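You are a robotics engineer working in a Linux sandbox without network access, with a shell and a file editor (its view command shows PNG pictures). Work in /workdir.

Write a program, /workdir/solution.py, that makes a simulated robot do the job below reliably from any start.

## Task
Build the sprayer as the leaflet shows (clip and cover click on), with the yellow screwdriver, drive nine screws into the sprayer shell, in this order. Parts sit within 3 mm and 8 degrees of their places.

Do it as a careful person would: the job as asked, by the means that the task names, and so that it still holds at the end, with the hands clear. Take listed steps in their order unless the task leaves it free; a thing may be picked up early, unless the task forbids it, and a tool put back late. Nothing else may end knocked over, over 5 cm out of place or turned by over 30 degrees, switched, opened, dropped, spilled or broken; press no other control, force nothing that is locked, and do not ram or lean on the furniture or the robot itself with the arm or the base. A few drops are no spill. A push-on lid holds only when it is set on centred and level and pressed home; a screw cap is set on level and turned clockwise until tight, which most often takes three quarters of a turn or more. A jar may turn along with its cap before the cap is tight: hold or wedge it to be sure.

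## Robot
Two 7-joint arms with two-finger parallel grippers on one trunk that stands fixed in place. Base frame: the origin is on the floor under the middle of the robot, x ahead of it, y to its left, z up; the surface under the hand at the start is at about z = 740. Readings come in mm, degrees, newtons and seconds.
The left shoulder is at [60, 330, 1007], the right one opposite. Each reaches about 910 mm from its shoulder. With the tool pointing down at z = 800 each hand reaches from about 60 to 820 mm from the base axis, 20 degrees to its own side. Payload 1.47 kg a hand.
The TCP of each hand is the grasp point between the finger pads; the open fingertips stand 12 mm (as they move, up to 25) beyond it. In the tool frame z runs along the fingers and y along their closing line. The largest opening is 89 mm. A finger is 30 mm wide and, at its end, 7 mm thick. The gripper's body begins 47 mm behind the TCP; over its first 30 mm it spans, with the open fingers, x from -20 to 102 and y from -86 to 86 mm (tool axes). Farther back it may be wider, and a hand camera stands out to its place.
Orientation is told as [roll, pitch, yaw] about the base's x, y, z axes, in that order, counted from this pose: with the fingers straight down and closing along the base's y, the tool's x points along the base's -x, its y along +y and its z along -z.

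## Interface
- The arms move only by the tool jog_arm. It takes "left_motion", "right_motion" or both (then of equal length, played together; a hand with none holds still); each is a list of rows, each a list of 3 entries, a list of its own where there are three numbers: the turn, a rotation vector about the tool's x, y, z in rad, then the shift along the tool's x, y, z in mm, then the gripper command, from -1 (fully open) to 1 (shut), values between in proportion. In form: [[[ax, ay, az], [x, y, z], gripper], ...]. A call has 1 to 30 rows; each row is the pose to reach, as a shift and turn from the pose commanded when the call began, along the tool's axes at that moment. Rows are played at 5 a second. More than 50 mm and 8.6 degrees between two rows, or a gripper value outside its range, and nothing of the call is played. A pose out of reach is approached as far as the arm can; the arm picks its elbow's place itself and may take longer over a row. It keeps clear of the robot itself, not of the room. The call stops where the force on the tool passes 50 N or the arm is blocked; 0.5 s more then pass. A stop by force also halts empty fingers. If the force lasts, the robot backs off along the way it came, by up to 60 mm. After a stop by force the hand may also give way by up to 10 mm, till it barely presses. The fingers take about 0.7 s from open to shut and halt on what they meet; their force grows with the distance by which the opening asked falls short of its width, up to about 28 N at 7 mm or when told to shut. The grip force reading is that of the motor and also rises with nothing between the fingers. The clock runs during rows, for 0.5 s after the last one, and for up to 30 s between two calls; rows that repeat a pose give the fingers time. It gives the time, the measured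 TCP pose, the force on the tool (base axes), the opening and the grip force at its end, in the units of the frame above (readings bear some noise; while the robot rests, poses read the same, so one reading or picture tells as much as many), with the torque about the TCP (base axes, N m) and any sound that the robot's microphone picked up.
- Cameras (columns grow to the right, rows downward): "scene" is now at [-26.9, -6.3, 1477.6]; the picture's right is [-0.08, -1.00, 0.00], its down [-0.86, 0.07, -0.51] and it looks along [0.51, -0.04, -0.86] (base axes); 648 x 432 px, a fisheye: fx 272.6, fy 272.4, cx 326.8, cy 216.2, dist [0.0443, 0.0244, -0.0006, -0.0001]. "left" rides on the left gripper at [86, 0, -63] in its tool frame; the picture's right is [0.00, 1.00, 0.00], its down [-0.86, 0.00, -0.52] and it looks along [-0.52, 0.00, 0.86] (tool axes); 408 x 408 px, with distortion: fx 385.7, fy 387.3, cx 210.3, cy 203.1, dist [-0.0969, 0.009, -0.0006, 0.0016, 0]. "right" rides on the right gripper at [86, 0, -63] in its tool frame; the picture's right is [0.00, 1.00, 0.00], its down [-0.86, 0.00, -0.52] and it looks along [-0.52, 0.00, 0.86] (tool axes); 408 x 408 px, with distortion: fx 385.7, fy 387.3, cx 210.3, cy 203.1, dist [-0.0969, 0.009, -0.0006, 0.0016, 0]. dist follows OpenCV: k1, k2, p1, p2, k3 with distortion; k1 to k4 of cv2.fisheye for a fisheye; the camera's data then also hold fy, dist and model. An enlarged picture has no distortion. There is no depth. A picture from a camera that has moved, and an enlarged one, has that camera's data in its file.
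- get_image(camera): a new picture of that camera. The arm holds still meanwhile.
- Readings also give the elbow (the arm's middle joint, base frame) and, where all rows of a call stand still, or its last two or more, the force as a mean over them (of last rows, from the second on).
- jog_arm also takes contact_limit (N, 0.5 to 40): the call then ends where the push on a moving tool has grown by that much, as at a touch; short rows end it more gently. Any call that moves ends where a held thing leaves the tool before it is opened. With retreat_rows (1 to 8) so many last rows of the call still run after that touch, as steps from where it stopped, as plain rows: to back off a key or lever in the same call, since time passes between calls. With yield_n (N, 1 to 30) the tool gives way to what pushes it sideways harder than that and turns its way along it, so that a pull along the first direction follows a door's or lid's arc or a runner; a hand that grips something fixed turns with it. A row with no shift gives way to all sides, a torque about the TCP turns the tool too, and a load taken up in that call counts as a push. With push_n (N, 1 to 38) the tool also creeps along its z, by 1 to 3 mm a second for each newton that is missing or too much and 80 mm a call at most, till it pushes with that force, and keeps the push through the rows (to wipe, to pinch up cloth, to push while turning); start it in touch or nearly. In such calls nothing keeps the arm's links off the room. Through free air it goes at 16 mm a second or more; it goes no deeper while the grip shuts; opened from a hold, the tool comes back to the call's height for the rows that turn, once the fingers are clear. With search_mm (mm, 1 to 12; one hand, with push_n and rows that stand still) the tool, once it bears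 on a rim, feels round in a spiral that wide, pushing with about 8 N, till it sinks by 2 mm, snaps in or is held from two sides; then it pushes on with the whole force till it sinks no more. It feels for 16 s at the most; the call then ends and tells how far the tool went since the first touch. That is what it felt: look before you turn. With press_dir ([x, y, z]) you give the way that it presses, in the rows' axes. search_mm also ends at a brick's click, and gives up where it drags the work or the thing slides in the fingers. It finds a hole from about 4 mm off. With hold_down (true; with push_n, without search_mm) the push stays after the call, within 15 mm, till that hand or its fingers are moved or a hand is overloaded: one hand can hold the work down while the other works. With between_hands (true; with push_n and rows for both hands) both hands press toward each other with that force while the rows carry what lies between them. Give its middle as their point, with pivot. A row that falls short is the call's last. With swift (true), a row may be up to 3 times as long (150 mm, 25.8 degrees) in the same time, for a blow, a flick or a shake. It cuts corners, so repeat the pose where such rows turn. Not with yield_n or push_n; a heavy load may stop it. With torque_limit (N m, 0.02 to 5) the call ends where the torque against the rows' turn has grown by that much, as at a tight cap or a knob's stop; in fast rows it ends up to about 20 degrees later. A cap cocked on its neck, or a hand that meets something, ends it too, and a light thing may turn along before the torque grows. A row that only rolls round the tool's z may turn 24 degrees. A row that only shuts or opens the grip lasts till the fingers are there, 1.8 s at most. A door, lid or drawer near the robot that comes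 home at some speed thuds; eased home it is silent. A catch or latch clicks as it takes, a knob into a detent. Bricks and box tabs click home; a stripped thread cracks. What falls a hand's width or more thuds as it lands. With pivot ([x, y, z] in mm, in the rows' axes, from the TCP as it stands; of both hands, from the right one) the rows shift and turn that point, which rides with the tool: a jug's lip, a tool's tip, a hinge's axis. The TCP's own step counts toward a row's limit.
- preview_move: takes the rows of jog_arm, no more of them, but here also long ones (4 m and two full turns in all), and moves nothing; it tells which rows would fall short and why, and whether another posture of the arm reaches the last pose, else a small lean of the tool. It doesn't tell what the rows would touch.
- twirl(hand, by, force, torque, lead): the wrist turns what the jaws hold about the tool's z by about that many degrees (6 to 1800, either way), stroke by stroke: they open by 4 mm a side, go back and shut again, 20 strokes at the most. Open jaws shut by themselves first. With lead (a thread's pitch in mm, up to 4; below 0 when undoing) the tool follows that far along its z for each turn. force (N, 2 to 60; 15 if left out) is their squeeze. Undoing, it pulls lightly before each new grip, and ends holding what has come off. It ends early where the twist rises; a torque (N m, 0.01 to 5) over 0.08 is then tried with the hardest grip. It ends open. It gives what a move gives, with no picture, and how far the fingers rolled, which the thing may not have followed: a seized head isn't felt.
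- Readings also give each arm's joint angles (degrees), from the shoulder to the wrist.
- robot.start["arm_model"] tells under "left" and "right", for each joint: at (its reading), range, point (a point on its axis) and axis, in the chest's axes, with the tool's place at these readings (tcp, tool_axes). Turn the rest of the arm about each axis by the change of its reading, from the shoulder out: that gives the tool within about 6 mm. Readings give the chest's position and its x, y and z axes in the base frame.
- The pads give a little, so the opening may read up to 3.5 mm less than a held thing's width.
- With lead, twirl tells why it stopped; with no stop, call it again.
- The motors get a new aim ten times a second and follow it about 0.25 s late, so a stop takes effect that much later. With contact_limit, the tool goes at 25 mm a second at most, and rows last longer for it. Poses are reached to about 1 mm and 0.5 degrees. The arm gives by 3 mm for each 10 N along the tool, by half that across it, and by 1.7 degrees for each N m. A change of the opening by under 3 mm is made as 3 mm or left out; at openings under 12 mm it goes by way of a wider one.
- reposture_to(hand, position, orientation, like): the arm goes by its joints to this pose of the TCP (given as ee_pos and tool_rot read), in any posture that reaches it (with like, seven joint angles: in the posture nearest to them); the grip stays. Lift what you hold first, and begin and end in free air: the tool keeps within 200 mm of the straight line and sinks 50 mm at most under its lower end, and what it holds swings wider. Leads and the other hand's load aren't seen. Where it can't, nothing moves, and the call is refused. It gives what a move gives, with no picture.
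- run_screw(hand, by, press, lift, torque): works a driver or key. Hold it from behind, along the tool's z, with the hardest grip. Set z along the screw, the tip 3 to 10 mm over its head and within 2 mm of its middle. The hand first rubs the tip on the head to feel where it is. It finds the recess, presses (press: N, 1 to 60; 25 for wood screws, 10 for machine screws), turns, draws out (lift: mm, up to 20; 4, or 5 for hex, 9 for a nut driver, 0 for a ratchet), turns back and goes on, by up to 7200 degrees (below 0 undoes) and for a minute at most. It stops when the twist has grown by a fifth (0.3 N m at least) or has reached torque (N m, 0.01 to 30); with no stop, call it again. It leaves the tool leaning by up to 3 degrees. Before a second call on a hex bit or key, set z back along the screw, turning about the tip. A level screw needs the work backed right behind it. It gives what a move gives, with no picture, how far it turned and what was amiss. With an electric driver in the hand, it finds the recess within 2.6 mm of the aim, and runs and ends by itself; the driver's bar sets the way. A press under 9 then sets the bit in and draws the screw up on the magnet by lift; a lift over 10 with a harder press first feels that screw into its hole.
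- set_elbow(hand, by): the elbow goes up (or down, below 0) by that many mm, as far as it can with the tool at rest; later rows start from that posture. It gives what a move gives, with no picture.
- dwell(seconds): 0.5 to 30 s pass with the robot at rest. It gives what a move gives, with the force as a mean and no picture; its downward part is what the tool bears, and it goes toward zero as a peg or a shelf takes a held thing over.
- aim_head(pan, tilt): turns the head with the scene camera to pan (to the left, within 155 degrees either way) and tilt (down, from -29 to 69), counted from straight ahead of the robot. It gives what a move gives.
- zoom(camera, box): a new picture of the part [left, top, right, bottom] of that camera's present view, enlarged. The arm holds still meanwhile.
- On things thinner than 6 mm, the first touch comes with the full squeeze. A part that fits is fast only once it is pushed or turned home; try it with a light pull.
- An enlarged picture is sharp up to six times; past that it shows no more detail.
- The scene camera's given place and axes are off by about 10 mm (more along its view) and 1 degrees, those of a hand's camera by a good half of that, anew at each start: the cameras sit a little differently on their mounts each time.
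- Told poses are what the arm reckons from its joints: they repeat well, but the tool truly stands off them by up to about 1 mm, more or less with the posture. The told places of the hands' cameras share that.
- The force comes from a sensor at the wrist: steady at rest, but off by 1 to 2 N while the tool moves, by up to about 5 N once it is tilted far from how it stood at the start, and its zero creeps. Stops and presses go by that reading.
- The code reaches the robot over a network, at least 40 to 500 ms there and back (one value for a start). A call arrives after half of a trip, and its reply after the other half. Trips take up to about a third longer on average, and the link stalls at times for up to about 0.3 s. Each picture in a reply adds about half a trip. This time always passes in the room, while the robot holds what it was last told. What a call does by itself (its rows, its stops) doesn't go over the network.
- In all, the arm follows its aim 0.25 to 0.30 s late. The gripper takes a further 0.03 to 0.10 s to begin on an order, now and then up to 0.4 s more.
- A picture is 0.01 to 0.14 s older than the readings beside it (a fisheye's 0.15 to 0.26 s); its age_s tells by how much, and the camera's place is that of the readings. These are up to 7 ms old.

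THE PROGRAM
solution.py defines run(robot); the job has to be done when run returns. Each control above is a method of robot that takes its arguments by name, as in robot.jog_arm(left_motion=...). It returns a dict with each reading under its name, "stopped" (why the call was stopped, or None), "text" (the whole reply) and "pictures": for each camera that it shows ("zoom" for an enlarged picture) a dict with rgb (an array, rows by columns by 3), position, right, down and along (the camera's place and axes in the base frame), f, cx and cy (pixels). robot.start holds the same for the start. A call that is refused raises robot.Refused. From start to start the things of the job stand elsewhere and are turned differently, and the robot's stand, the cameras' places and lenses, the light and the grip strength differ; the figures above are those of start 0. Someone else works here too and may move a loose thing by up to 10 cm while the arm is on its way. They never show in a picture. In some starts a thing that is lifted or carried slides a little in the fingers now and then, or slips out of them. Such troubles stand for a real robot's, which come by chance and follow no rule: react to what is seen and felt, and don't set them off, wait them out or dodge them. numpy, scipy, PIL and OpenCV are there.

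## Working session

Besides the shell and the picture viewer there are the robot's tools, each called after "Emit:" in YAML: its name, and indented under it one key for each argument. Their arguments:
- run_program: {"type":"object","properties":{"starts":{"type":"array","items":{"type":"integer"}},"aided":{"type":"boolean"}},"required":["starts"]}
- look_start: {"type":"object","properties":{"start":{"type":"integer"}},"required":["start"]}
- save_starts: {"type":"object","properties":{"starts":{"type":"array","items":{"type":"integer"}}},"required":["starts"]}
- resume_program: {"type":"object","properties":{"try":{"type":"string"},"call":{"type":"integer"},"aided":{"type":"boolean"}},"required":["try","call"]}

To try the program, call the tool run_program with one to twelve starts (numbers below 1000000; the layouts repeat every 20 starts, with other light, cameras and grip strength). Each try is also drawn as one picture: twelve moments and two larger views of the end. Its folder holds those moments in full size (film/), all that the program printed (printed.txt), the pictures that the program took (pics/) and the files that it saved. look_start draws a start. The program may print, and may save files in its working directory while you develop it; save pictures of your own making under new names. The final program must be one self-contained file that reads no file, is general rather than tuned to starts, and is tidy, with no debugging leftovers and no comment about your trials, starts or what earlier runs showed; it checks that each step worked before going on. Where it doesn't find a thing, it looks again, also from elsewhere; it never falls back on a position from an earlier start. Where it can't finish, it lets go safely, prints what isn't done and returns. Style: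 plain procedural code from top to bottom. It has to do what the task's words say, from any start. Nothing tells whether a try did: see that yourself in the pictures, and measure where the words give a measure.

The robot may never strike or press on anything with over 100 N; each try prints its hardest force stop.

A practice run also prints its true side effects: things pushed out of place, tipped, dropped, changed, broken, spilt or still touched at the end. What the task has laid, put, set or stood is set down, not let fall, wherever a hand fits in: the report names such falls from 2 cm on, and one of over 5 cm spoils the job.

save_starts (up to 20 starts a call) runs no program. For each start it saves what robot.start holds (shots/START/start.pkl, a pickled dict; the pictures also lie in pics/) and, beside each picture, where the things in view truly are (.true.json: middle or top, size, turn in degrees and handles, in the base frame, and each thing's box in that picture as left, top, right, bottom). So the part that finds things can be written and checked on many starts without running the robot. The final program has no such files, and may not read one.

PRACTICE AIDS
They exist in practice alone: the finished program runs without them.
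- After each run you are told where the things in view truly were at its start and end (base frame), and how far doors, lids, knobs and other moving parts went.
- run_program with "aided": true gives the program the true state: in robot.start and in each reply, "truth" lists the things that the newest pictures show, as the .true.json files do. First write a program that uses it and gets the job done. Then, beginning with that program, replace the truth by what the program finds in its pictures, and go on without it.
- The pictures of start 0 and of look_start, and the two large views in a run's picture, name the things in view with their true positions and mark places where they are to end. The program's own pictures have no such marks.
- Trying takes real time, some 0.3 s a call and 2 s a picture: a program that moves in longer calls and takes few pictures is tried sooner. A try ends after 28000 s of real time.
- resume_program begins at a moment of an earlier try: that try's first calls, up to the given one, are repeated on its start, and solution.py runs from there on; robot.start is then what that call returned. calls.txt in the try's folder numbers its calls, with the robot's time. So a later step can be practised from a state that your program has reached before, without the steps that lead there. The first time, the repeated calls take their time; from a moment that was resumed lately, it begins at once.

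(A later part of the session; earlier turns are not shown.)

```bash
cd /workdir; cp solution.py tools/final_067.py; sed -n 620,645p solution.py; cat src/60_plan.py
```

```text
# The big things are taken by a piece near their centre of weight: the grip's front bar, and the driver's waist.
HANDLES = {"cover": ([block("light", (-7.5, 7.5), (-16, 16), (-10, 10))], (-9.5, -20, -3.5)),
           "shell": ([block("light", (-7.5, 7.5), (-16, 16), (-9, 10))], (-9.5, -20, -4)), "driver": ([], (-20, 0, 0))}
FIXTURES = ("shell", "nest", "holder", "driver", "cover")
ROLL_AXES = {"motor": X, "filter": X, "jet": X, "cell": Y, "driver": X}
REVERSIBLE = ("clip", "switch", "filter", "black", "red")

# Turns after which a part shows the same outline, so that only its button or its arrow tells them apart.
LOOKALIKES = {"switch": [shift(0, 0, -0.85) @ turn(Y, angle) @ shift(0, 0, 0.85) for angle in (90, 180, 270)],
              "head": [turn(X, angle) for angle in (90, 180, 270)]}

# The ways in which a thing can lie: as in the shell, on an end, on a side, or upside down.
UPRIGHT, OVER = np.eye(4), turn(X, 180)
ON_REAR, ON_FRONT, ON_LEFT, ON_RIGHT = turn(Y, -90), turn(Y, 90), turn(X, -90), turn(X, 90)
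LIES = {
    "motor": [UPRIGHT, ON_REAR, ON_FRONT], "filter": [UPRIGHT, ON_REAR], "jet": [UPRIGHT, ON_REAR], "cell": [UPRIGHT],
    "head": [UPRIGHT, ON_LEFT, ON_RIGHT, OVER, ON_REAR, ON_FRONT], "clip": [UPRIGHT, ON_REAR, OVER, ON_LEFT],
    "green": [UPRIGHT, ON_LEFT, turn(X, 102), turn(Y, -10) @ ON_RIGHT], "lamp": [UPRIGHT, ON_REAR, ON_FRONT],
    "black": [UPRIGHT, ON_LEFT, ON_REAR, OVER], "red": [UPRIGHT, ON_LEFT, ON_REAR, OVER],
    "switch": [UPRIGHT, ON_LEFT, ON_REAR], "driver": [UPRIGHT], "cover": [UPRIGHT], "shell": [], "holder": [UPRIGHT],
}


def grey(view):
    return cv2.cvtColor(view["rgb"], cv2.COLOR_RGB2GRAY).astype(np.float32)



# ---------------------------------------------------------------- choosing a grasp

def contact_map(pieces, axis, width):
    """Points of a thing's middle plane where both pads would touch it, and where something stands out between them."""
    size = np.abs(corners_of(pieces)).max() + 2
    line = np.arange(-size, size, 0.7)
    first, second = np.eye(3)[axis == 0]
    points = (line[:, None, None] * first + line[None, :, None] * second).reshape(-1, 3)
    half = np.array([1e4 * (1 - cast([(pieces, np.eye(4))], side * 1e4 * axis, points - side * 1e4 * axis)[0]) for side in (-1, 1)])
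    return points[(np.abs(half - width / 2) < 0.01 * width + 0.02).all(0)], points[(half > width / 2 + 1.2).any(0)], 0.7 ** 2


def grasps_of(name):
    """For each closing axis the frames of the fingertips, in the thing's axes, that hold it, and the cost of each."""
    if name in state["grasps"]:
        return state["grasps"][name]
    families, (pieces, middle) = [], HANDLES.get(name, (SHAPES[name], np.zeros(3)))
    sideways, depths = (a.ravel() for a in np.meshgrid(np.arange(-12, 13, 3.0), np.arange(-14, 24, 1.0)))
    for axis, width in GRIPS[name]:
        by_edges = name in SLABS and width > 5
        touch, bulge, area = contact_map(SLABS[name] if by_edges else pieces, axis, width)
        frames, costs, ways = [], [], []
        for angle in range(0, 360, 5):
            along = apply(turn(axis, angle), np.roll(axis, 1))
            frame = np.eye(4)
            frame[:3, :3] = np.array([np.cross(axis, along), axis, along]).T
            (x, z), (bulge_x, bulge_z) = ((p @ frame[:3, 0] - sideways[:, None], p @ along - depths[:, None]) for p in (touch, bulge))
            padded = (np.abs(x) < 14.5) & (z < -1.5) & (z > -38) & (np.abs(x) + z < 11.5)
            held = padded.sum(1) * area
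            worth = held / (held + 0.4 * min(len(touch) * area, 150))
            lever = np.abs((padded * x).sum(1) / np.maximum(padded.sum(1), 1) + sideways)
            good = (worth > 0.2) & ~((np.abs(bulge_x) < 15.5) & (bulge_z < 0.7)).any(1)
            for half in (0, 180):
                some = np.tile(frame @ turn(Z, half), (good.sum(), 1, 1))
                some[:, :3, 3] = middle + sideways[good, None] * frame[:3, 0] + depths[good, None] * along
                frames.append(some)
                costs.append((4 * (1 - worth) + lever / 15 + np.abs(sideways) / 25 + 2 * by_edges)[good])
                ways.append(np.full(good.sum(), 2 * angle + half // 180))
        families.append({"width": width, "frames": np.vstack(frames), "costs": np.hstack(costs), "ways": np.hstack(ways)})
    state["grasps"] = {name: families}
    return families


def opened(width, margin):
    return max(width + 2 * margin, 13)


def finger_costs(name, pose, family, seating):
    """The cost of each grasp of a thing at a pose for want of room, and by how much it must be let go too high."""
    tips = pose @ family["frames"]
    lean = np.degrees(np.arccos(np.clip(-tips[:, 2, 2], -1, 1)))
    usable = (lean < 66) & (np.abs(tips[:, 2, 1]) < 0.7)
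    chart = heights(pose[:3, 3], 75, 0.5, [name])
    points = finger_points(family["width"], opened(family["width"], 2.5 if seating else 3.5))
    tight, roomy = np.full((2, len(tips)), -99.0)
    tight[usable] = clearance(widened(chart, 1), tips[usable], points) - 0.6
    allowance = 3 if seating and name in ROLL_AXES else 0
    usable &= tight >= -allowance
    roomy[usable] = clearance(widened(chart, 2), tips[usable], points) - 1.6
    drop = np.clip(-tight, 0, allowance)
    return np.where(usable, (lean / 60) ** 2 + lean / 150 + 2 * np.abs(tips[:, 2, 1]) + 0.3 * drop + 0.5 * ramp(roomy, 0, -2), np.inf), drop


def shortlist(family, costs):
    """The cheapest grasp for each way of pointing the hand."""
    order = np.argsort(costs)[:np.isfinite(costs).sum()]
    return order[np.unique(family["ways"][order], return_index=True)[1]]


def reach_costs(hand, poses):
    """The cost of poses for an arm, which must also get a little way above them."""
    if not len(poses):
        return np.zeros(0)
    ease = postures(hand, np.vstack([poses, raised(poses, 70)]))[1].reshape(2, -1).min(0)
    return np.where(ease > 0, (1 - ease) ** 2, np.inf)


def holds_for(name, stations, memory):
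    """The grasps that leave the fingers room at each (pose, seating) station of a thing, with their costs."""
    options = []
    for index, family in enumerate(grasps_of(name)):
        costs = family["costs"]
        for pose, seating in stations:
            key = (pose.tobytes(), seating, index)
            if key not in memory:
                memory[key] = finger_costs(name, pose, family, seating)
            costs, drop = costs + memory[key][0], memory[key][1]
        for k in shortlist(family, costs):
            hold = family["frames"][k] @ shift(0, 0, -tip_reach(family["width"]))
            options.append({"cost": costs[k], "hold": hold, "width": family["width"], "drop": drop[k], "goal": pose})
    return options


def room_costs(name, poses):
    """The cost of poses at which the gripper's body comes close to another thing, or at which it has met one before."""
    room = headroom(poses, body_points(max(width for _, width in GRIPS[name]) + 10), [name])
    costs = np.where(room > (-9 if name == "driver" else -1.5), np.interp(room, [-9, 0, 3], [3, 1, 0]), np.inf)
    for pose in state["blocked"]:
        costs += 2 * (np.linalg.norm((poses - pose)[:, :3] * [40, 40, 40, 1], axis=(1, 2)) < 12)
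    return costs


def cheapest(name, options, start, goal=None):
    """The best of the options that an arm can reach at both ends, with that arm; None where there is none."""
    best = None
    if options:
        holds = np.array([option["hold"] for option in options])
        goals = np.array([option["goal"] if goal is None else goal for option in options])
        basis = [option["cost"] for option in options] + room_costs(name, start @ holds) + room_costs(name, goals @ holds)
        for hand in HANDS:
            costs = basis.copy()
            for poses in (start @ holds, goals @ holds):
                near = np.isfinite(costs)
                costs[near] += reach_costs(hand, poses[near])
            k = costs.argmin()
            if costs[k] < (np.inf if best is None else best["cost"]):
                best = dict(options[k], cost=costs[k], hand=hand, goal=goals[k])
    return best


def free_spots(name, count):
    """Places on the bare bench with much room about them that both arms reach well."""
    cells = map_cells()
    clear = (state["bare"] > 0) & (height_at(heights(np.array([600, 0]), 800, MAP_CELL, [name]), cells) == TABLE)
    room = cv2.distanceTransform(clear.astype(np.uint8), cv2.DIST_L2, 5) * MAP_CELL
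    far = np.max([np.linalg.norm(cells - state["arm_model"][hand]["point"][0][:2], axis=-1) for hand in HANDS], axis=0)
    merit = np.where(room > span(name) / 2 + 12, np.minimum(room, 50) - 0.25 * np.maximum(far - 600, 0) - 0.01 * far, -np.inf)
    spots = []
    while len(spots) < count and np.isfinite(merit.max()):
        spots.append(cells[np.unravel_index(merit.argmax(), merit.shape)])
        merit[np.linalg.norm(cells - spots[-1], axis=-1) < 120] = -np.inf
    return spots


def seats_of(name):
    seat = state["things"]["nest"] if name == "shell" else state["things"]["shell"] @ shift(SEATS[name])
    return [seat, seat @ turn(Z, 180)] if name in REVERSIBLE and name not in state["cradled"] else [seat]


def is_at(name, seat, pose):
    distance, angle = gap(seat, pose)
    return distance < 2.5 and angle < min(7, 380 / span(name))


def in_seat(name):
    return name in state["things"] and any(is_at(name, seat, state["things"][name]) for seat in seats_of(name))


def into_seat(name, start, memory):
    return [option for seat in seats_of(name) for option in holds_for(name, [(start, False), (seat, True)], memory)]


def stops_for(name):
    """Yields groups of poses, alike but for their yaw, in which a thing can be left to be grasped anew."""
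    if name in SLABS and "board" in state["things"]:
        for lie in (UPRIGHT, ON_REAR, ON_FRONT) if name == "green" else (UPRIGHT, ON_LEFT, ON_RIGHT):
            spot = apply(state["things"]["board"], CRADLES[name])
            yield [resting(name, state["things"]["board"] @ turn(Z, yaw) @ lie, spot, TABLE + 8) for yaw in (0, 180)]
    for spot in free_spots(name, 4):
        for lie in LIES[name][name in SLABS:]:
            yield [resting(name, turn(Z, yaw) @ lie, spot, TABLE) for yaw in range(0, 360, 30)]


def relay(name, start, memory):
    """The best carry to a stop from which a thing gets into its seat, or at least lies better."""
    best = None
    for count, stops in enumerate(stops_for(name)):
        if count >= len(LIES[name]) and best is not None and best["cost"] < 14:
            break
        there, onward = holds_for(name, [(start, False), (stops[0], True)], memory), into_seat(name, stops[0], memory)
        for stop in stops:
            first = cheapest(name, there, start, stop) if max(gap(start, stop)) > 25 else None
            if first is not None:
                second = cheapest(name, onward, stop)
                cost = first["cost"] + (second["cost"] if second else 20 - 3 * stop[2, 2] + 9 * (stop[2, :3] @ start[2, :3] > 0.9))
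                if best is None or cost < best["cost"]:
                    best = dict(first, cost=cost)
    return best


def plan(name):
    """The next carry of a part: into its seat, or where that can't be done well, to a stop on the bench; or None."""
    start, memory = state["things"][name], {}
    direct = cheapest(name, into_seat(name, start, memory), start)
    if direct is None or direct["cost"] > 6 and name not in state["cradled"]:
        detour = relay(name, start, memory)
        if detour is not None and (direct is None or detour["cost"] < direct["cost"] + 2):
            return dict(detour, final=False)
    if direct is None: say("TROUBLE no plan for", name)
    return direct and dict(direct, final=True)


def over_well(well, yaw, above):
    """The pose of the driver upright with its nose so far above the mouth of a well."""
    return shift(apply(state["things"]["cover"], WELLS[well]) + [0, 0, NOSE + above]) @ turn(Z, yaw) @ turn(Y, 90)


def driver_hold(along, lean, depth):
    """A hold on the driver's side near its waist, leaning towards the nose, with the hand's camera towards the rear end."""
    return shift(HANDLES["driver"][1] + along * X) @ turn(Y, 180 - lean) @ shift(0, 0, depth - tip_reach(34))


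def upright_cost(hand, hold):
    """The cost for an arm of getting the driver upright into all wells, and the best yaw for that."""
    yaws = range(0, 360, 10)
    poses = np.array([over_well(well, yaw, above) @ hold for yaw in yaws for well, above in ((0, -8), (3, -8), (7, -8), (8, -8), (4, 30))])
    ease = postures(hand, poses)[1]
    costs = np.where((ease > 0.1) & (headroom(poses, body_points(34), ["driver"]) > 5), 3 * (1 - ease) ** 2, np.inf)
    costs = costs.reshape(len(yaws), -1).max(1)
    return costs.min(), yaws[costs.argmin()]


def driver_grasps(start, goal, upright):
    """The best side grasps on the driver about its centre of weight. It is round, so the hand may roll about it.

    Where it is only to be carried, the grasp may be farther out, and with the hand's camera towards the nose.
    """
    reach, least_lean, yaws = (12, -10, [0]) if upright else (42, -25, [0, 180])
    grid = np.meshgrid(np.arange(-reach, reach + 1, 6.0), range(least_lean, 26, 5), [6, 9, 13], np.arange(-21, 22, 3.5), yaws)
    grid = np.reshape(grid, (5, -1)).T
    holds, rolls = np.array([driver_hold(*row[:3]) @ turn(Z, row[4]) for row in grid]), np.array([turn(X, roll) for roll in grid[:, 3]])
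    costs = np.abs(grid - [0, 20 * upright, 13, 0, 0]) @ [0.12, 0.01, 0.08, 0.03, 0]
    for pose in (start, goal):
        chart = widened(heights(pose[:3, 3], 130, 0.5, ["driver"]), 1.5)
        costs[clearance(chart, pose @ rolls @ holds @ shift(0, 0, tip_reach(34)), finger_points(34, 41)) < 1] = np.inf
        free = np.isfinite(costs)
        costs[free] += room_costs("driver", (pose @ rolls @ holds)[free]) if free.any() else 0
    return [{"cost": costs[k], "hold": holds[k], "lean": grid[k, 1], "start": start @ rolls[k], "goal": goal @ rolls[k],
             "width": 34, "sag": abs(grid[k, 0])} for k in np.argsort(costs)[:min(np.isfinite(costs).sum(), 400)]]


def driver_carry(start, goal, upright):
    """A grasp with which an arm gets the driver to a goal, and before that upright into every well if that is asked; or None."""
    options, best = driver_grasps(start, goal, upright), None
    for hand in HANDS if options else ():
        by_lean = {lean: upright_cost(hand, driver_hold(0, lean, 10))[0] if upright else 0 for lean in {each["lean"] for each in options}}
        costs = [each["cost"] + by_lean[each["lean"]] for each in options] + sum(
            reach_costs(hand, np.array([each[end] @ each["hold"] for each in options])) for end in ("start", "goal")) / 2
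        for k in np.argsort(costs)[:min(np.isfinite(costs).sum(), 5)]:
            cost, yaw = upright_cost(hand, options[k]["hold"]) if upright else (0, None)
            cost += costs[k] - by_lean[options[k]["lean"]]
            if cost < (np.inf if best is None else best["cost"]):
                best = dict(options[k], cost=cost, hand=hand, yaw=yaw)
    return best


def plan_driver(home, upright):
    """The next carry of the driver: by way of the wells if asked, and home if it can be; or else to a stop on the bench."""
    start = state["things"]["driver"]
    carry = driver_carry(start, home, upright) or upright and driver_carry(start, drawn_out("driver", start) @ start, True)
    if carry:
        return carry
    take_stock()
    for spot in free_spots("driver", 2):
        for yaw in heading(start[:3, 0]) + np.array([0, 45, -45, 90, -90, 135, -135, 180]):
            stop = resting("driver", turn(Z, yaw), spot, TABLE)
            carry = driver_carry(stop, stop if upright else home, upright) and driver_carry(start, stop, False)
            if carry:
                return carry
    raise Trouble("there is no way to grasp the driver")
```

```bash
cd /workdir; sed -n 1,400p src/70_steps.py
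```

```text
# ---------------------------------------------------------------- looking closely

def close_views(hand, name, pose):
    """Enlarged pictures of a thing by a hand's camera from where that is."""
    if name in MARKS:
        return [keep(view, name) for view in look_at_bosses(hand, pose)]
    return [keep(look(hand, pose[:3, 3], span(name) * 1.25 + 36), name)]


def anchored(views):
    """The views that a hand has just taken, shifted so that the housing in the nest shows just where it is known to be."""
    name = "cover" if "cover" in state["done"] else "shell"
    if name not in state["things"]:
        return views
    pose = state["things"][name]
    offset = marks_offset(name, keep(look(views[0]["camera"], pose[:3, 3], 260), "anchor"), pose)
    return [dict(view, pose=shift(-offset) @ view["pose"]) for view in views]


def viewpoints(hand, point, distance, tilts):
    """Tool poses from which the hand's camera looks at a point, the camera's poses, and their costs."""
    poses = np.array([viewpoint(hand, point, distance + extra, yaw, tilt)
                      for extra in (0, 90) for tilt in tilts for yaw in range(0, 360, 20)])
    ease = postures(hand, poses)[1]
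    room = headroom(poses, np.vstack([body_points(89), finger_points(20, 89)[::9] + [0, 0, 25]]))
    sights = poses @ state[hand]["mount"]
    far = np.linalg.norm(sights[:, :3, 3] - point, axis=1) / distance
    return poses, sights, np.where((ease > 0.05) & (room > 10), 3 * (far - 1) + (1 - ease) ** 2, np.inf)


def best_pair(hand, poses, sights, costs):
    """Two of the viewpoints with a good angle between them and little turning of the wrist: their cost and their indices."""
    apart = np.degrees(np.arccos(np.clip(sights[:, :3, 2] @ sights[:, :3, 2].T, -1, 1)))
    roll = postures(hand, poses)[0][:, 6]
    pairs = (costs + np.abs(roll - reading(hand, "joint angles")[6]) / 500)[:, None] + costs + np.abs(roll[:, None] - roll) / 500
    pairs += 5 * ramp(apart, 55, 0)
    return pairs.min(), list(np.unravel_index(pairs.argmin(), pairs.shape))


def visit(name, pose, hand=None):
    """Takes a camera to two sides of a thing in turn and yields its hand: the given one if it gets there well.

    A circuit board is not looked at edge on, and the green one, once it has fallen, from the side with the chips.
    """
    options = {}
    for each in HANDS:
        poses, sights, costs = viewpoints(each, pose[:3, 3], max(200, 1.35 * span(name)), (31, 15, 0, -12, -24))
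        facing = sights[:, :3, 2] @ pose[:3, :3] @ GRIPS[name][0][0]
        unclear = ramp(facing if name == "green" and name in state["lost"] else np.abs(facing), 0.33, 0.1) * (name in SLABS)
        cost, pair = best_pair(each, poses, sights, costs + ramp(sights[:, 2, 2], -0.7, -0.5) + 2 * unclear)
        options[each] = cost, poses[pair]
    hand = min(HANDS, key=lambda each: options[each][0] - 2 * (each == hand))
    park(other(hand))
    for station in options[hand][1] if np.isfinite(options[hand][0]) else ():
        travel(hand, station)
        yield hand


def views_of(name, pose, hand=None, correct=list):
    """Close pictures of a thing from two sides, each set with the given correction; none where no camera gets near."""
    return [view for each in visit(name, pose, hand) for view in correct(close_views(each, name, pose))]


def look_down(point, distance, field):
    """A picture of a point from straight above, or from as near to that as a hand gets; None where none gets there."""
    options = []
    for hand in HANDS:
        poses, sights, costs = viewpoints(hand, point, distance, (31, 15, 0))
        costs += np.abs(postures(hand, poses)[0][:, 6] - reading(hand, "joint angles")[6]) / 200 + 20 * np.hypot(*sights[:, :2, 2].T)
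        options.append((costs.min() + gap(tool(hand), shift(point))[0] / 300, hand, poses[costs.argmin()]))
    cost, hand, pose = min(options, key=lambda option: option[0])
    if not np.isfinite(cost):
        return None
    park(other(hand))
    set_opening(hand, 89)
    travel(hand, pose)
    return keep(look(hand, point, field), "down")


def settle(name, pose, views, freedom=(4, 4, 8, 4, 4, 2)):
    """Fits a thing that is near the given pose. Returns the merit, 2 at the very best, and the pose."""
    if name in MARKS:
        return fit_marks(name, pose, views, np.array(freedom, float))
    return merit_of(name, pose, views, freedom, WIDE[1:])


def grounded(name, pose):
    """The pose with the thing set exactly on the bench or in its cradle, where it is within the error of the pictures from there."""
    for lie in LIES[name]:
        flat = shift(pose[:3, 3]) @ swing(pose[:3, :3] @ lie[2, :3], Z) @ shift(-pose[:3, 3]) @ pose
        flat = resting(name, flat, pose[:3, 3], support_level(pose[:3, 3]) + 2 * (name in state["cradled"]))
        if gap(flat, pose)[0] < 1.1 and gap(flat, pose)[1] < 2.5:
            return flat
    return pose


def fit_near(name, believed, views):
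    """The merit and the pose of a thing that lies about where it is believed to, but perhaps quite differently."""
    point, reach = believed[:3, 3], max(15, 0.25 * span(name))
    fits = [settle(name, believed, views)]
    if name in MARKS:
        fits += [settle(name, raised(believed, up), views, (15, 15, 8, 15, 15, 15)) for up in (0, -12, 25, 50) if fits[0][0] < 2]
        return ranked(fits)[0]
    fits.append(settle(name, search(name, views[0], point, 10, [believed], neighbours(name, believed))[0][1], views))
    if name not in state["cradled"] and (name != "driver" or ranked(fits)[0][0] < 1.4):
        fits.append(best_fit(name, views, point, reach, LIES[name]))
    if ranked(fits)[0][0] < (1.3 if name in state["cradled"] else 1.65):
        merit, pose = tumbled_fit(name, views, point, reach + 5)
        say("   tumbled", merit, "against", ranked(fits)[0][0])
        fits.append((merit - 0.05, pose))
    return ranked(fits)[0]


def right_way_round(name, pose, views):
    """Of the poses that look nearly like the given one, that which suits the views best when each is taken by itself."""
    if name not in LOOKALIKES:
        return pose
    poses = [pose] + [pose @ step for step in LOOKALIKES[name]]
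    best = np.argmax([sum(merit_of(name, each, [view], [2] * 6, WIDE[2:])[0] for view in views) for each in poses])
    if best: say("   TURNED", name, best)
    return settle(name, poses[best], views)[1] if best else pose


def inspect(name):
    """Finds out exactly how a thing lies, where it is believed to be or close by. Returns whether it is there."""
    for _ in range(2):
        believed = state["things"][name]
        views = views_of(name, believed)
        if not views:
            return False
        merit, pose = fit_near(name, believed, views)
        say("inspect", name, views[0]["camera"], merit, pose[:3, 3], ypr_(pose), "moved", np.array(gap(believed, pose)), "ground", np.array(gap(pose, grounded(name, pose))), truth_of(name))
        views[0]["fit"], views[0]["believed"], views[0]["things"], views[0]["truth"] = pose, believed, dict(state["things"]), TRUTH.get(NAMES.get(name))
        if merit > 0.9:
            state["things"][name] = grounded(name, right_way_round(name, pose, views))
        if merit < 0.9 or (gap(believed, pose) < np.array([10, 45 if name in SLABS else 360])).all():
            break
    return merit > 1.1


def rough_places(name, views, near):
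    """Rough poses of a thing that was lost at a point, by its colours in some views; those about that point first."""
    chart = widened(heights(near, 310, 2), 4)
    spots = [(point, view) for point, view in colour_spots(name, views)
             if np.linalg.norm(point - near) < 300 and height_at(chart, point) < TABLE + 75][:5]
    points = [on_level(view, project(view, point), min(height_at(chart, point), TABLE + 35) + 8) for point, view in spots]
    say("  spots", name, views[0]["camera"], np.array(points), "near", near)
    return [shift(point) for point in sorted(points, key=lambda point: np.linalg.norm((point - near)[:2]) > 100 + span(name))]


def guesses(name, near):
    """Yields poses at which to look for a thing: where the bench has changed, about where it last was, and then all over."""
    nest = state["things"]["nest"][:3, 3]
    for point in [nest] if near is None else [on_bench(near), nest]:
        if name not in HANDLES:
            yield from rough_places(name, changes_in([keep(view, "survey") for view in survey()]), point)[:3]
        view = look_down(point * [1, 1, 0] + [0, 0, TABLE], 380, 400)
        if view:
            yield from places_by_marks(name, [view], 9) if name in MARKS else rough_places(name, [view], point)
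        yield from places_of(name, survey(), near)


def sightings(name):
    """Looks for a thing where it is believed to be, then wherever it may have got to. Yields its pose whenever it shows closely."""
    things = state["things"]
    if name in things and inspect(name):
        yield things[name]
    if name in state["cradled"]:
        before = things.get(name)
        take_stock()
        if name in things and (before is None or gap(before, things[name])[0] > 5) and inspect(name):
            yield things[name]
        state["cradled"].discard(name)
    if name in things:
        state["lost"][name] = things.pop(name)[:3, 3]
    for pose in guesses(name, state["lost"].get(name)):
        things[name] = pose
        if inspect(name):
            yield things[name]
        del things[name]
    raise Missing(f"the {name} was not found where it can be grasped")


def refit_shell():
    """The shell has some play in its nest: finds out again just where it is."""
    pose = state["things"]["shell"]
    merit, fitted = settle("shell", pose, views_of("shell", pose), (0.01, 0.01, 1, 3, 3, 0.01))
    if merit > 1.1:
        state["things"]["shell"] = fitted
    say(" refit shell", merit, fitted[:3, 3] - pose[:3, 3], gap(pose, fitted)[1], fitted[:3, 3])


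def refit_nest():
    """Finds out exactly where the empty nest is."""
    for _ in range(3):
        pose = state["things"]["nest"]
        fitted, share = refine(STOPS, pose, views_of("shell", pose), np.array([0.01, 0.01, 3, 9, 9, 0.01]),
                               neighbours("nest", pose), (9, 6, *WIDE))
        say(" refit nest", share, fitted[:3, 3], heading(fitted[:3, 0]), np.array(gap(pose, fitted)))
        state["things"]["nest"] = levelled(fitted)
        if share > 0.3 and gap(pose, fitted)[0] < 2:
            return
    raise Trouble("the nest was not made out")


# ---------------------------------------------------------------- the load between the fingers

def load_pose(hand):
    return tool(hand) @ inverse(state[hand]["load"]["hold"])


def holds_on(hand):
    width = state[hand]["load"]["width"]
    return reading(hand, "gripper_width") > width - min(4, 0.6 * width)


def check_grip(hand):
    if not holds_on(hand):
        raise Trouble(f"the {state[hand]['load']['name']} has slipped out of the fingers")


def held_as(hand, name, pose):
    """The hold on a thing that lay at the pose, once the pads have centred it and laid themselves flat on it."""
    hold = inverse(pose) @ tool(hand)
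    axis = max((axis for axis, _ in GRIPS[name]), key=lambda axis: abs(axis @ hold[:3, 1]))
    middle = np.array(HANDLES[name][1]) if name in HANDLES else np.zeros(3)
    tips = apply(hold, [0, 0, 20])
    hold = shift(tips) @ swing(hold[:3, 1], axis * np.sign(axis @ hold[:3, 1])) @ shift(-tips) @ hold
    return shift(axis * (axis @ (middle - tips))) @ hold


def glance(hand):
    """Fits the load in the hand's own camera. Returns by how many mm it has moved there since the last glance."""
    load = state[hand]["load"]
    if load["name"] in MARKS:
        return 0
    shape, before = SHAPES[load["name"]], load.get("seen", inverse(load["hold"]))
    view, = close_views(hand, load["name"], tool(hand) @ before)
    fitted, share = refine(shape, tool(hand) @ before, [view], np.array([1, 5, 1, 2, 0.5, 2]), axes=tool(hand))
    pixels = [project(view, apply(pose, corners_of(shape))) for pose in (tool(hand) @ before, fitted)]
    moved = np.linalg.norm(pixels[1] - pixels[0], axis=1).max() / scale_at(view, fitted[:3, 3])
    say("   glance", load["name"], "moved", moved, "share", share, load.get("share"), (inverse(tool(hand)) @ fitted)[:3, 3] - before[:3, 3], "w", reading(hand, "gripper_width"))
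    view["fit"], view["hold"] = fitted, load["hold"]
    lost_sight = share < load.get("share", 0.85) - 0.25
    load.update(seen=inverse(tool(hand)) @ fitted, share=share)
    return np.inf if lost_sight else moved


def arm_balls(pose, elbow):
    """Balls about a gripper, its camera and its forearm, as rows of middle and radius."""
    middles = np.vstack([apply(pose, [[0, 0, 0], [0, 0, -60], [90, 0, -80], [0, 0, -130], [0, 0, -210]]),
                         np.linspace(apply(pose, [0, 0, -290]), elbow, 5)])
    return np.column_stack([middles, [50, 75, 35, 65, 60] + [65] * 5])


def watch_points(name):
    """The points of a thing that show best how it is held, and how wide a picture of them should be."""
    if name == "driver":
        return np.outer([NOSE, 80, 70, 60], X), 150
    return MARKS.get(name, corners_of(SHAPES[name])), span(name) * 1.25 + 30


def watch_places(hand, held, elbow):
    """The other hand's viewpoints on the load of a hand that is at the pose held, with costs for what is in the way."""
    watcher, name, pose = other(hand), state[hand]["load"]["name"], held @ inverse(state[hand]["load"]["hold"])
    points, field = apply(pose, watch_points(name)[0]), watch_points(name)[1]
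    poses, sights, costs = viewpoints(watcher, points.mean(0), max(230, 1.2 * field), (0, -12, -24, -36))
    corners = apply(pose, corners_of(SHAPES[name]))
    busy = np.vstack([arm_balls(held, elbow), np.column_stack([corners, np.full(len(corners), 15)])])
    hiders = gripper_at(held, reading(hand, "gripper_width")) + [(SHAPES[name], pose)] * (name == "driver")
    own_elbow = np.array(state["arm_model"][watcher]["point"][0]) + state["chest"] + [60, 0, 280]
    for k in np.nonzero(np.isfinite(costs))[0]:
        balls = np.vstack([arm_balls(blend(poses[k], parking(watcher), share), own_elbow) for share in (0, 0.15, 0.3, 0.5)])
        apart = (np.linalg.norm(balls[:, None, :3] - busy[:, :3], axis=2) - balls[:, 3:] - busy[:, 3]).min()
        hidden = np.mean(cast(hiders, sights[k, :3, 3], points - sights[k, :3, 3])[0] < 0.985) if apart > 20 else 1
        costs[k] += np.inf if hidden > 0.8 else ramp(apart, 70, 20) + 4 * hidden
    return poses, sights, costs


def show_poses(hand):
    """Poses about the nest, the best first, at which the other hand's camera gets at a hand's load."""
    middle, nest = load_pose(hand)[:3, 3], state["things"]["nest"][:3, 3]
    poses = np.array([shift(nest[0] + x, nest[1] + y, middle[2] + 25) @ turn(Z, yaw) @ shift(-middle) @ state[hand]["aim"]
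                      for x in (-50, 30, 110) for y in (-120, 0, 120) for yaw in range(-120, 121, 30)])
    joints, ease = postures(hand, poses)
    elbows, options = forward(hand, joints)[3], []
    for k in np.nonzero((ease > 0.2) & (room_for(hand, poses) > 10))[0]:
        cost = best_pair(other(hand), *watch_places(hand, poses[k], elbows[k]))[0] + sum(gap(poses[k], state[hand]["aim"])) / 200 - ease[k]
        options += [(-cost, poses[k])] if np.isfinite(cost) else []
    say("   show", np.array([-c for c, _ in ranked(options)[:4]]))
    return [pose for _, pose in ranked(options)[:8] if way_to(hand, pose) is not None]


def watch_views(hand):
    """Pictures of a hand's load from two sides, by the other hand; none where that can't get near."""
    watcher, name, pose = other(hand), state[hand]["load"]["name"], load_pose(hand)
    points, field = watch_points(name)
    poses, sights, costs = watch_places(hand, tool(hand), reading(hand, "elbow"))
    set_opening(watcher, 89)
    views = {}
    for _ in range(12):
        cost, pair = best_pair(watcher, poses, sights, costs)
        waiting = [k for k in pair if k not in views]
        if not np.isfinite(cost) or not waiting:
            break
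        way = clear_way_to(watcher, poses[waiting[0]])
        if way is None or play(watcher, way):
            say("   watcher blocked", way is None)
            costs[waiting[0]] = np.inf
        else:
            middle = apply(pose, points.mean(0))
            views[waiting[0]] = anchored(close_views(watcher, name, pose) if name in MARKS else [keep(look(watcher, middle, field), "watch")])
        park(watcher)
    say("   watch cost", cost, len(views))
    return sum(views.values(), [])


def fit_load(hand, views):
    """The share of a load's outline that the views bear out, and its pose, which may have slid and turned between the pads."""
    name, best = state[hand]["load"]["name"], (-1, load_pose(hand))
    count = 3 if name in MARKS else span(name) // 14
    slides = [shift(0, 0, 4)] + [shift(x, 0, 0) for x in (-9, -4, 4, 9)]
    slides += [turn(Y, k * 360 / span(name)) for k in np.arange(-count, count + 1)]
    pads = tool(hand) @ shift(0, 0, 15)
    while True:
        fits = []
        for start in [pads @ slide @ inverse(pads) @ best[1] for slide in slides]:
            if name in MARKS:
                merit, pose = settle(name, start, views, (4, 2, 0.05, 0.05, 4, 4))
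                fits.append((0.6 * merit, pose))
            else:
                fits.append(refine(SHAPES[name], start, views, np.array([2, 12, 2, 5, 1.5, 5]), axes=pads)[::-1])
        say("   fits", np.array([s for s, _ in fits]))
        found = max(fits, key=lambda pair: pair[0] - 0.003 * sum(gap(pair[1], load_pose(hand))))
        if found[0] < best[0] + 0.06:
            return best
        best = found


def measure_hold(hand):
    """Lets the other hand's camera measure how the load is held, and corrects the hold. Returns by how many mm."""
    load = state[hand]["load"]
    name, views = load["name"], watch_views(hand)
    for pose in [] if views else show_poses(hand)[:3]:
        travel(hand, pose)
        views = watch_views(hand)
        if views:
            break
    check_grip(hand)
    pose, points = load_pose(hand), watch_points(name)[0]
    if name not in HANDLES:
        views += anchored(close_views(hand, name, pose))
    keep({"views": views, "pose": pose, "load": dict(load), "tool": tool(hand), "things": dict(state["things"])}, "measure")
    share, fitted = fit_load(hand, views)
    slid = np.linalg.norm(apply(fitted, points) - apply(pose, points), axis=1).mean()
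    say("   watch", name, share, "slid", slid, (apply(fitted, points[0] * (name == "driver")) - apply(pose, points[0] * (name == "driver"))) @ tool(hand)[:3, :3], np.degrees(rotation_vector(inverse(tool(hand)) @ fitted @ load["hold"])), truth_of(name), pose[:3, 3], fitted[:3, 3])
    trust = np.interp(slid, [0.8, 2], [0.5, 1]) * (share > (0.5 if name == "driver" else 0.6))
    hold = inverse(blend(pose, fitted, trust)) @ tool(hand)
    load.update(hold=hold, seen=inverse(hold), sure=True)
    glance(hand)
    if name == "driver" and max(share, load["share"]) < 0.5:
        load["from"] = None
        raise Trouble("the driver has swung round between the fingers")
    return trust * slid


# ---------------------------------------------------------------- picking and placing

def lower(hand, goal, limit, step=5):
    """Lets the hand down towards a goal until something pushes back. Returns how far above the goal it stays."""
    stop = move(hand, goal, step=step, contact_limit=limit)
    say("   lower", limit, bool(stop), "off", tool(hand)[:3, 3] - goal[:3, 3], "F", reading(hand, "wrist_force"))
    return tool(hand)[2, 3] - goal[2, 3]


def lift(hand, by):
    if move(hand, raised(state[hand]["aim"], by), step=15) not in (None, "fell short"):
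        raise Trouble(f"the {hand} hand was stopped as it rose")


def pick(name, carry):
    hand, hold, pose = carry["hand"], carry["hold"], state["things"][name]
    park(other(hand))
    set_opening(hand, opened(carry["width"], 3.5))
    travel(hand, raised(pose @ hold, 90 if name in MARKS else 40))
    merit, seen = settle(name, pose, close_views(hand, name, pose), (0.01, 0.01, 1, 2, 2, 0.01))
    seen = shift(seen[:3, 3] - pose[:3, 3]) @ pose
    say("  hover", merit, seen[:3, 3] - pose[:3, 3], gap(seen, pose)[1])
    if merit < 0.35 or gap(seen, pose)[0] > 2.5:
        raise Trouble(f"the {name} has moved")
    home_in(hand, raised(seen @ hold, 20))
    extra = 4 * (name in SLABS and carry["width"] > 5)
    high = lower(hand, raised(seen @ hold, -extra), 5) - extra
    if high > 1.7:
        state["blocked"].append(seen @ hold)
    if high > (1.7 if name in state["cradled"] else 4):
        raise Trouble(f"the fingers met something beside the {name}")
    width = set_opening(hand, 0)
```

```bash
cd /workdir; sed -n 400,690p src/70_steps.py; cat src/80_run.py
```

```text
    width = set_opening(hand, 0)
    say("  width", width, carry["width"], reading(hand, "grip_force"), reading(hand, "wrist_force"))
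    if not carry["width"] - min(2.5, 0.6 * carry["width"]) < width < carry["width"] + 1.5:
        raise Trouble(f"the fingers missed the {name}")
    out = drawn_out(name, seen)
    state[hand]["load"] = {"name": name, "hold": held_as(hand, name, seen), "width": carry["width"], "from": out @ seen,
                           "sag": carry.get("sag", 0)}
    state[hand]["load"]["sure"] = name not in HANDLES and glance(hand) < 1.8 and high < 1.7
    del state["things"][name]
    state["cradled"].discard(name)
    state["heard"] = ""
    lift(hand, 25)
    if out[0, 3] and move(hand, out @ state[hand]["aim"], contact_limit=8):
        raise Trouble(f"the {name} does not come out from under the sign")


def release(hand):
    """Lets go of the load, after taking off any push that would make the fingers sink as they open."""
    load, sprung = state[hand]["load"], tool(hand)[2, 3] - state[hand]["aim"][2, 3]
    state["things"][load["name"]] = load_pose(hand)
    if sprung > 1.2:
        move(hand, raised(state[hand]["aim"], sprung))
    say("   release", load["name"], "sprung", sprung, "rose", load_pose(hand)[2, 3] - state["things"][load["name"]][2, 3], reading(hand, "wrist_force"), tool(hand)[2, 3])
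    state[hand]["load"] = None
    set_opening(hand, opened(load["width"], 2.5))
    say("   opened", load["name"], tool(hand)[2, 3], reading(hand, "gripper_width"), reading(hand, "grip_force"))
    lift(hand, 40)


def aims(hand, hover, tolerance):
    """Yields where to aim, try by try, with a load that has to find its way in: first along the barrel, then all round.

    Each time the load is first brought to the hover pose. Its hold is measured where it may have slid, and after some misses.
    """
    angles = np.radians(heading(state["things"]["nest"][:3, 0]) + np.array([180, 0, 60, 240, 120, 300]))
    ring = list(np.column_stack([np.cos(angles), np.sin(angles), np.zeros(6)]))
    offsets = np.array([0 * X, 0 * X] + ring + [0 * X] + [2 * way for way in ring])
    load, misses = state[hand]["load"], 0
    for _ in range(20):
        travel(hand, hover @ load["hold"])
        check_grip(hand)
        if misses in (1, 8) or not load["sure"] or glance(hand) > tolerance:
            if measure_hold(hand) > 2:
                misses = min(misses, 1)
            travel(hand, hover @ load["hold"])
        yield offsets[misses % len(offsets)]
        misses += 1


def clicked():
    """Whether a catch has been heard to take since the last pick, and has not come undone again."""
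    return state["heard"].rfind("snap") > state["heard"].rfind("pop")


def wriggle(hand, goal):
    """Sways the hand under a light push for as long as that lets it sink towards a goal. Returns how far above it stays."""
    high, gain = tool(hand)[2, 3] - goal[2, 3], np.inf
    while high > 1.6 and gain > 0.5:
        sway = [shift(state["things"]["nest"][:3, :3] @ [2.5 * np.sin(2 * phase), 2 * np.sin(phase), 0])
                for phase in np.arange(1, 21) * np.pi / 10]
        play(hand, [step @ raised(goal, high) for step in sway], push_n=3, press_dir=(-tool(hand)[2, :3]).tolist())
        gain, high = high - (tool(hand)[2, 3] - goal[2, 3]), tool(hand)[2, 3] - goal[2, 3]
        say("   wriggle", high)
    return high


def place(hand, goal, snug, drop=0):
    """Sets the load down at a goal. Where that is snug and the load lands on an edge, measures the hold and feels around."""
    load = state[hand]["load"]
    name = load["name"]
    above = 30 if name == "shell" else 24
    for attempt, offset in enumerate(aims(hand, raised(goal, 40), 1.2)):
        target = shift(0.9 * offset) @ raised(goal @ load["hold"], drop)
        home_in(hand, raised(target, above))
        below = 3 if snug else 10
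        high = lower(hand, raised(target, -below), 7 if snug and name not in HANDLES else 3.5) - below
        check_grip(hand)
        if snug and name == "shell":
            high = wriggle(hand, target)
        say("   placed", name, attempt, high, load_pose(hand)[:3, 3] - goal[:3, 3])
        if high < (3 if name in ("shell", *PRESS_POINTS) else 1.6) or clicked() or attempt > 1 and high < 20 and not snug:
            release(hand)
            return
        lift(hand, above - high)
    raise Trouble(f"the {name} does not go down into its place")


def over_open_bench(hand):
    """Takes a hand, pointing down, so high over a free spot that its load hangs clear however it is held."""
    name = state[hand]["load"]["name"]
    for spot in free_spots(name, 1):
        poses = np.array([shift(*spot, TABLE + 40 + 0.8 * span(name)) @ pointing_down(yaw) for yaw in range(0, 360, 30)])
        travel(hand, poses[reach_costs(hand, poses).argmin()])


def let_go(hand):
    """Frees a hand of its load: puts it back where it came from, or failing that lets it down on the bench until it touches."""
    load = state[hand]["load"]
    play(hand, [state[hand]["aim"]] * 2)
    if holds_on(hand) and load["from"] is not None:
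        with suppress(Trouble):
            place(hand, load["from"], False)
    if state[hand]["load"] and holds_on(hand):
        with suppress(Trouble):
            over_open_bench(hand)
    say("  let go:", bool(state[hand]["load"]), state[hand]["load"] and holds_on(hand))
    if state[hand]["load"] and holds_on(hand):
        lower(hand, raised(state[hand]["aim"], TABLE + 10 - tool(hand)[2, 3]), 4)
        release(hand)
    elif state[hand]["load"]:
        state["lost"][load["name"]] = load_pose(hand)[:3, 3]
        state[hand]["load"] = None


def recover():
    """Gets both hands empty and clear after a step has gone wrong."""
    for hand in sorted(HANDS, key=lambda hand: bool(state[hand]["load"])):
        if state[hand]["load"]:
            let_go(hand)
        if state[hand]["grip"] == 1:
            set_opening(hand, opened(float(reading(hand, "gripper_width")), 2.5))
        rise(hand, 30)
        park(hand)


def press(name, point, force):
    """Presses straight down on a point of a thing with shut fingers."""
    target = apply(state["things"][name], point)
    poses = np.array([shift(target) @ pointing_down(yaw) @ shift(0, 0, -tip_reach(0)) for yaw in range(0, 360, 30)])
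    costs = np.array([reach_costs(hand, poses) + room_costs(name, poses) for hand in HANDS])
    side, k = np.unravel_index(costs.argmin(), costs.shape)
    hand = HANDS[side]
    park(other(hand))
    set_opening(hand, 0)
    travel(hand, raised(poses[k], 20))
    home_in(hand, raised(poses[k], 10))
    lower(hand, raised(poses[k], -5), 4)
    lower(hand, raised(poses[k], -20), force, 1)
    lift(hand, 40)


def click_on(name):
    """Presses a part until its catch is heard."""
    for force, point in zip((30, 38, 38), PRESS_POINTS[name]):
        press(name, point, force)
        if clicked():
            return
    raise Trouble(f"the {name} does not click")


def seat_fit(name, seat, views):
    """The merit and the pose of a part in its seat, or close by where that fits the views clearly better."""
    merit, pose = settle(name, seat, views, (4, 4, 4, 3, 3, 3))
    fits = [(merit, raised(pose, max(0, seat[2, 3] - pose[2, 3])))]
    if name not in MARKS:
        fits.append(merit_of(name, seat, views, (1, 1, 1, 0.5, 0.5, 0.3), WIDE[3:]))
        merit, pose = settle(name, search_in_depth(name, views, seat[:3, 3], 12, [seat])[0][1], views, (8, 8, 8, 3, 3, 3))
        fits.append((merit - 0.2, pose))
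    return ranked(fits)[0]


def sits(name, hand=None):
    """Looks whether a part is in its seat. Where it shows beside that, its pose is noted."""
    seat = min(seats_of(name), key=lambda seat: gap(seat, state["things"][name])[1])
    views = views_of(name, seat, hand, list if name in MARKS else anchored)
    merit, pose = seat_fit(name, seat, views)
    say(" seated", name, views[0]["camera"], merit, (inverse(seat) @ pose)[:3, 3], ypr_(inverse(seat) @ pose))
    there = merit > 0.8 and is_at(name, seat, pose)
    state["things"][name] = seat if there or merit <= 0.8 else pose
    return there


def fit_part(name):
    """Takes a part one carry further. Returns whether it is then in its seat."""
    carry = next(filter(None, (in_seat(name) or plan(name) for _ in sightings(name))))
    if not in_seat(name):
        hand = carry["hand"]
        say(" plan", name, hand, carry["final"], carry["cost"], carry["width"], carry["drop"], "hold", carry["hold"][:3, 3], carry["hold"][:3, 2],
            "tool z", (state["things"][name] @ carry["hold"])[:3, 2], "goal", carry["goal"][:3, 3], carry["goal"][2, :3])
        pick(name, carry)
        lead_in = shift(COVER_LEAD_IN if name == "cover" and carry["final"] else [0, 0, 0])
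        place(hand, carry["goal"] @ lead_in, carry["final"] or name in SLABS, carry["drop"])
        if not carry["final"] or not sits(name, hand):
            return False
    if name in PRESS_POINTS:
        click_on(name)
        return sits(name)
    return True


def check_part(name):
    """Looks whether a part is still in its seat, and puts it in anew if not. Returns whether it is then there."""
    return in_seat(name) and sits(name) or fit_part(name)


# ---------------------------------------------------------------- the screws

def look_into(well):
    """Looks straight down a well. Returns where its mouth is, and whether it has its screw.

    A screw's head shows as a disc in a dark ring, while an empty well darkens to its middle.
    """
    mouth = apply(state["things"]["cover"], WELLS[well])
    view = look_down(mouth, 180, 25)
    spots = find_wells(view, mouth) if view else []
    if not len(spots):
        raise Trouble("a well of the cover was not made out")
    middle = spots[np.linalg.norm(spots - project(view, mouth), axis=1).argmin()]
    rows, columns = np.indices(view["rgb"].shape[:2])
    image, contrasts = grey(view), []
    for across in np.arange(-0.6, 0.61, 0.2):
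        for down in np.arange(-0.6, 0.61, 0.2):
            out = np.hypot((columns - middle[0]) / scale_at(view, mouth) - across, (rows - middle[1]) / scale_at(view, mouth) - down)
            contrasts.append(1 - image[(out > 2.5) & (out < 2.75)].mean() / image[(out > 1.6) & (out < 2.1)].mean())
    say("  screw at", view["camera"], on_level(view, middle, mouth[2]) - mouth, view["pose"][2, 2])
    say("  screw contrast", well, max(contrasts))
    return on_level(view, middle, mouth[2]), max(contrasts) > 0.105


def empty_wells():
    """The wells that have no screw. Corrects the place and the turn of the cover on the way."""
    mouths, screwed = zip(*map(look_into, WELL_ORDER))
    cover = state["things"]["cover"]
    step = least_squares(lambda step: (apply(cover @ nudge([0, 0, *step, 0]), WELLS[WELL_ORDER]) - mouths)[:, :2].ravel(),
                         np.zeros(3), loss="soft_l1", f_scale=0.3).x
    say("  cover step", np.degrees(step[0]), step[1:])
    state["things"]["cover"] = cover @ nudge([0, 0, *step, 0])
    return [well for well, done in zip(WELL_ORDER, screwed) if not done]


def drive_screw(hand, well, yaw):
    """Finds a well with the driver's nose and pushes until the screw is in.

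    On the slope of the barrel, a nose that comes to rest low has missed on the downhill side.
    """
    load, climb = state[hand]["load"], 0.0
    uphill = state["things"]["cover"][:3, 1] * np.sign(60 - WELLS[well, 1]) * (WELLS[well, 1] > 30)
    for attempt, offset in enumerate(aims(hand, over_well(well, yaw, 15), 2)):
        mouth = shift(1.3 * offset + climb * uphill) @ over_well(well, yaw, 0) @ load["hold"]
        home_in(hand, raised(mouth, 5))
        depth = 14 - lower(hand, raised(mouth, -14), 4, 3)
        check_grip(hand)
        say("  well", well, attempt, "depth", depth)
        if 2.5 < depth < 12:
            play(hand, [state[hand]["aim"]] * 9, push_n=12, press_dir=(-tool(hand)[2, :3]).tolist())
            say("  pushed", tool(hand)[:3, 3] - mouth[:3, 3], reading(hand, "wrist_force"))
            load["hold"] = inverse(over_well(well, yaw, -WELL_DEPTH)) @ raised(mouth, tool(hand)[2, 3] - mouth[2, 3])
            lift(hand, 34)
            return
        climb = np.clip(climb + 0.4 * depth, -1.5, 2.5)
        lift(hand, 7 + max(depth, 0))
    raise Trouble("the driver does not find its way into a well")


def level_over_cover(hand, yaw):
    """Brings the driver level over the cover if the arm can, so that it is upright only well away from the bench's edge."""
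    pose = shift(apply(state["things"]["cover"], [0, 20, 45])) @ turn(Z, yaw) @ state[hand]["load"]["hold"]
    say("  level", way_to(hand, pose) is not None)
    if postures(hand, pose)[1][0] > 0.1 and way_to(hand, pose) is not None:
        travel(hand, pose)


def drive_screws():
    """Drives the screws that are still missing and lays the driver back. Returns whether there was nothing left to do."""
    wells = empty_wells()
    start = next(sightings("driver"))
    home = state.get("home", drawn_out("driver", start) @ start)
    if not wells and gap(start, home)[0] < 25 and gap(start, home)[1] < 15:
        return True
    carry = plan_driver(home, bool(wells))
    hand = carry["hand"]
    state["things"]["driver"] = carry["start"]
    say(" plan driver", hand, carry["cost"], carry["yaw"], carry["hold"][:3, 3], carry["hold"][:3, 2], carry["goal"][:3, 3])
    pick("driver", carry)
    state["home"] = home
    if carry["yaw"] is not None:
        level_over_cover(hand, carry["yaw"])
        for well in wells:
            drive_screw(hand, well, carry["yaw"])
        level_over_cover(hand, carry["yaw"])
    place(hand, carry["goal"], False)
    state["things"]["driver"] = unrolled("driver", carry["goal"])
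    return False


# ---------------------------------------------------------------- the job

def persist(step, *arguments):
    """Repeats a step for as long as it answers no or runs into trouble, after which the hands are first got clear."""
    reason, troubled, patience = "it did not come out right", False, 12
    while patience > 0:
        patience -= 1
        try:
            if troubled:
                recover()
            troubled = False
            if step(*arguments) in (None, True):
                return
        except Exception as trouble:
            say("TROUBLE", trouble, state["reply"]["t"], "" if isinstance(trouble, Trouble) else "BUG " + traceback.format_exc())
            reason, troubled = trouble, True
            patience -= 4 * isinstance(trouble, Missing)
    raise Trouble(reason)


def take_step(name):
    """Does one step of the leaflet, with the checks that belong before it."""
    if name == "screws":
        persist(drive_screws)
    elif name in SEATS:
        if name == "cover":
            for part in UNLATCHED:
                persist(check_part, part)
        if name in ("filter", "cover"):
            persist(refit_shell)
        persist(fit_part, name)
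    elif not in_seat("shell"):
        persist(refit_nest)
        persist(fit_part, "shell")
        state["things"]["shell"] = levelled(state["things"]["shell"])
        persist(refit_shell)


def run(robot):
    """Builds the sprayer, drives its screws and leaves the hands clear."""
    steps = ["shell", *SEATS, "screws"]
    try:
        begin(robot)
        persist(calibrate)
        persist(take_stock)
        for name in steps:
            checkpoint(name)
            take_step(name)
            state["done"].append(name)
    except Trouble as trouble:
        say("FAILED", trouble)
        print(f"Stopped: {trouble}. Not done: {', '.join(name for name in steps if name not in state['done'])}.")
    try:
        persist(recover)
    except Trouble as trouble:
        say("FAILED", trouble)
        print(f"The hands could not be got clear: {trouble}.")
    say("DONE", state["done"][-1:], state["reply"]["t"], time.process_time())
```

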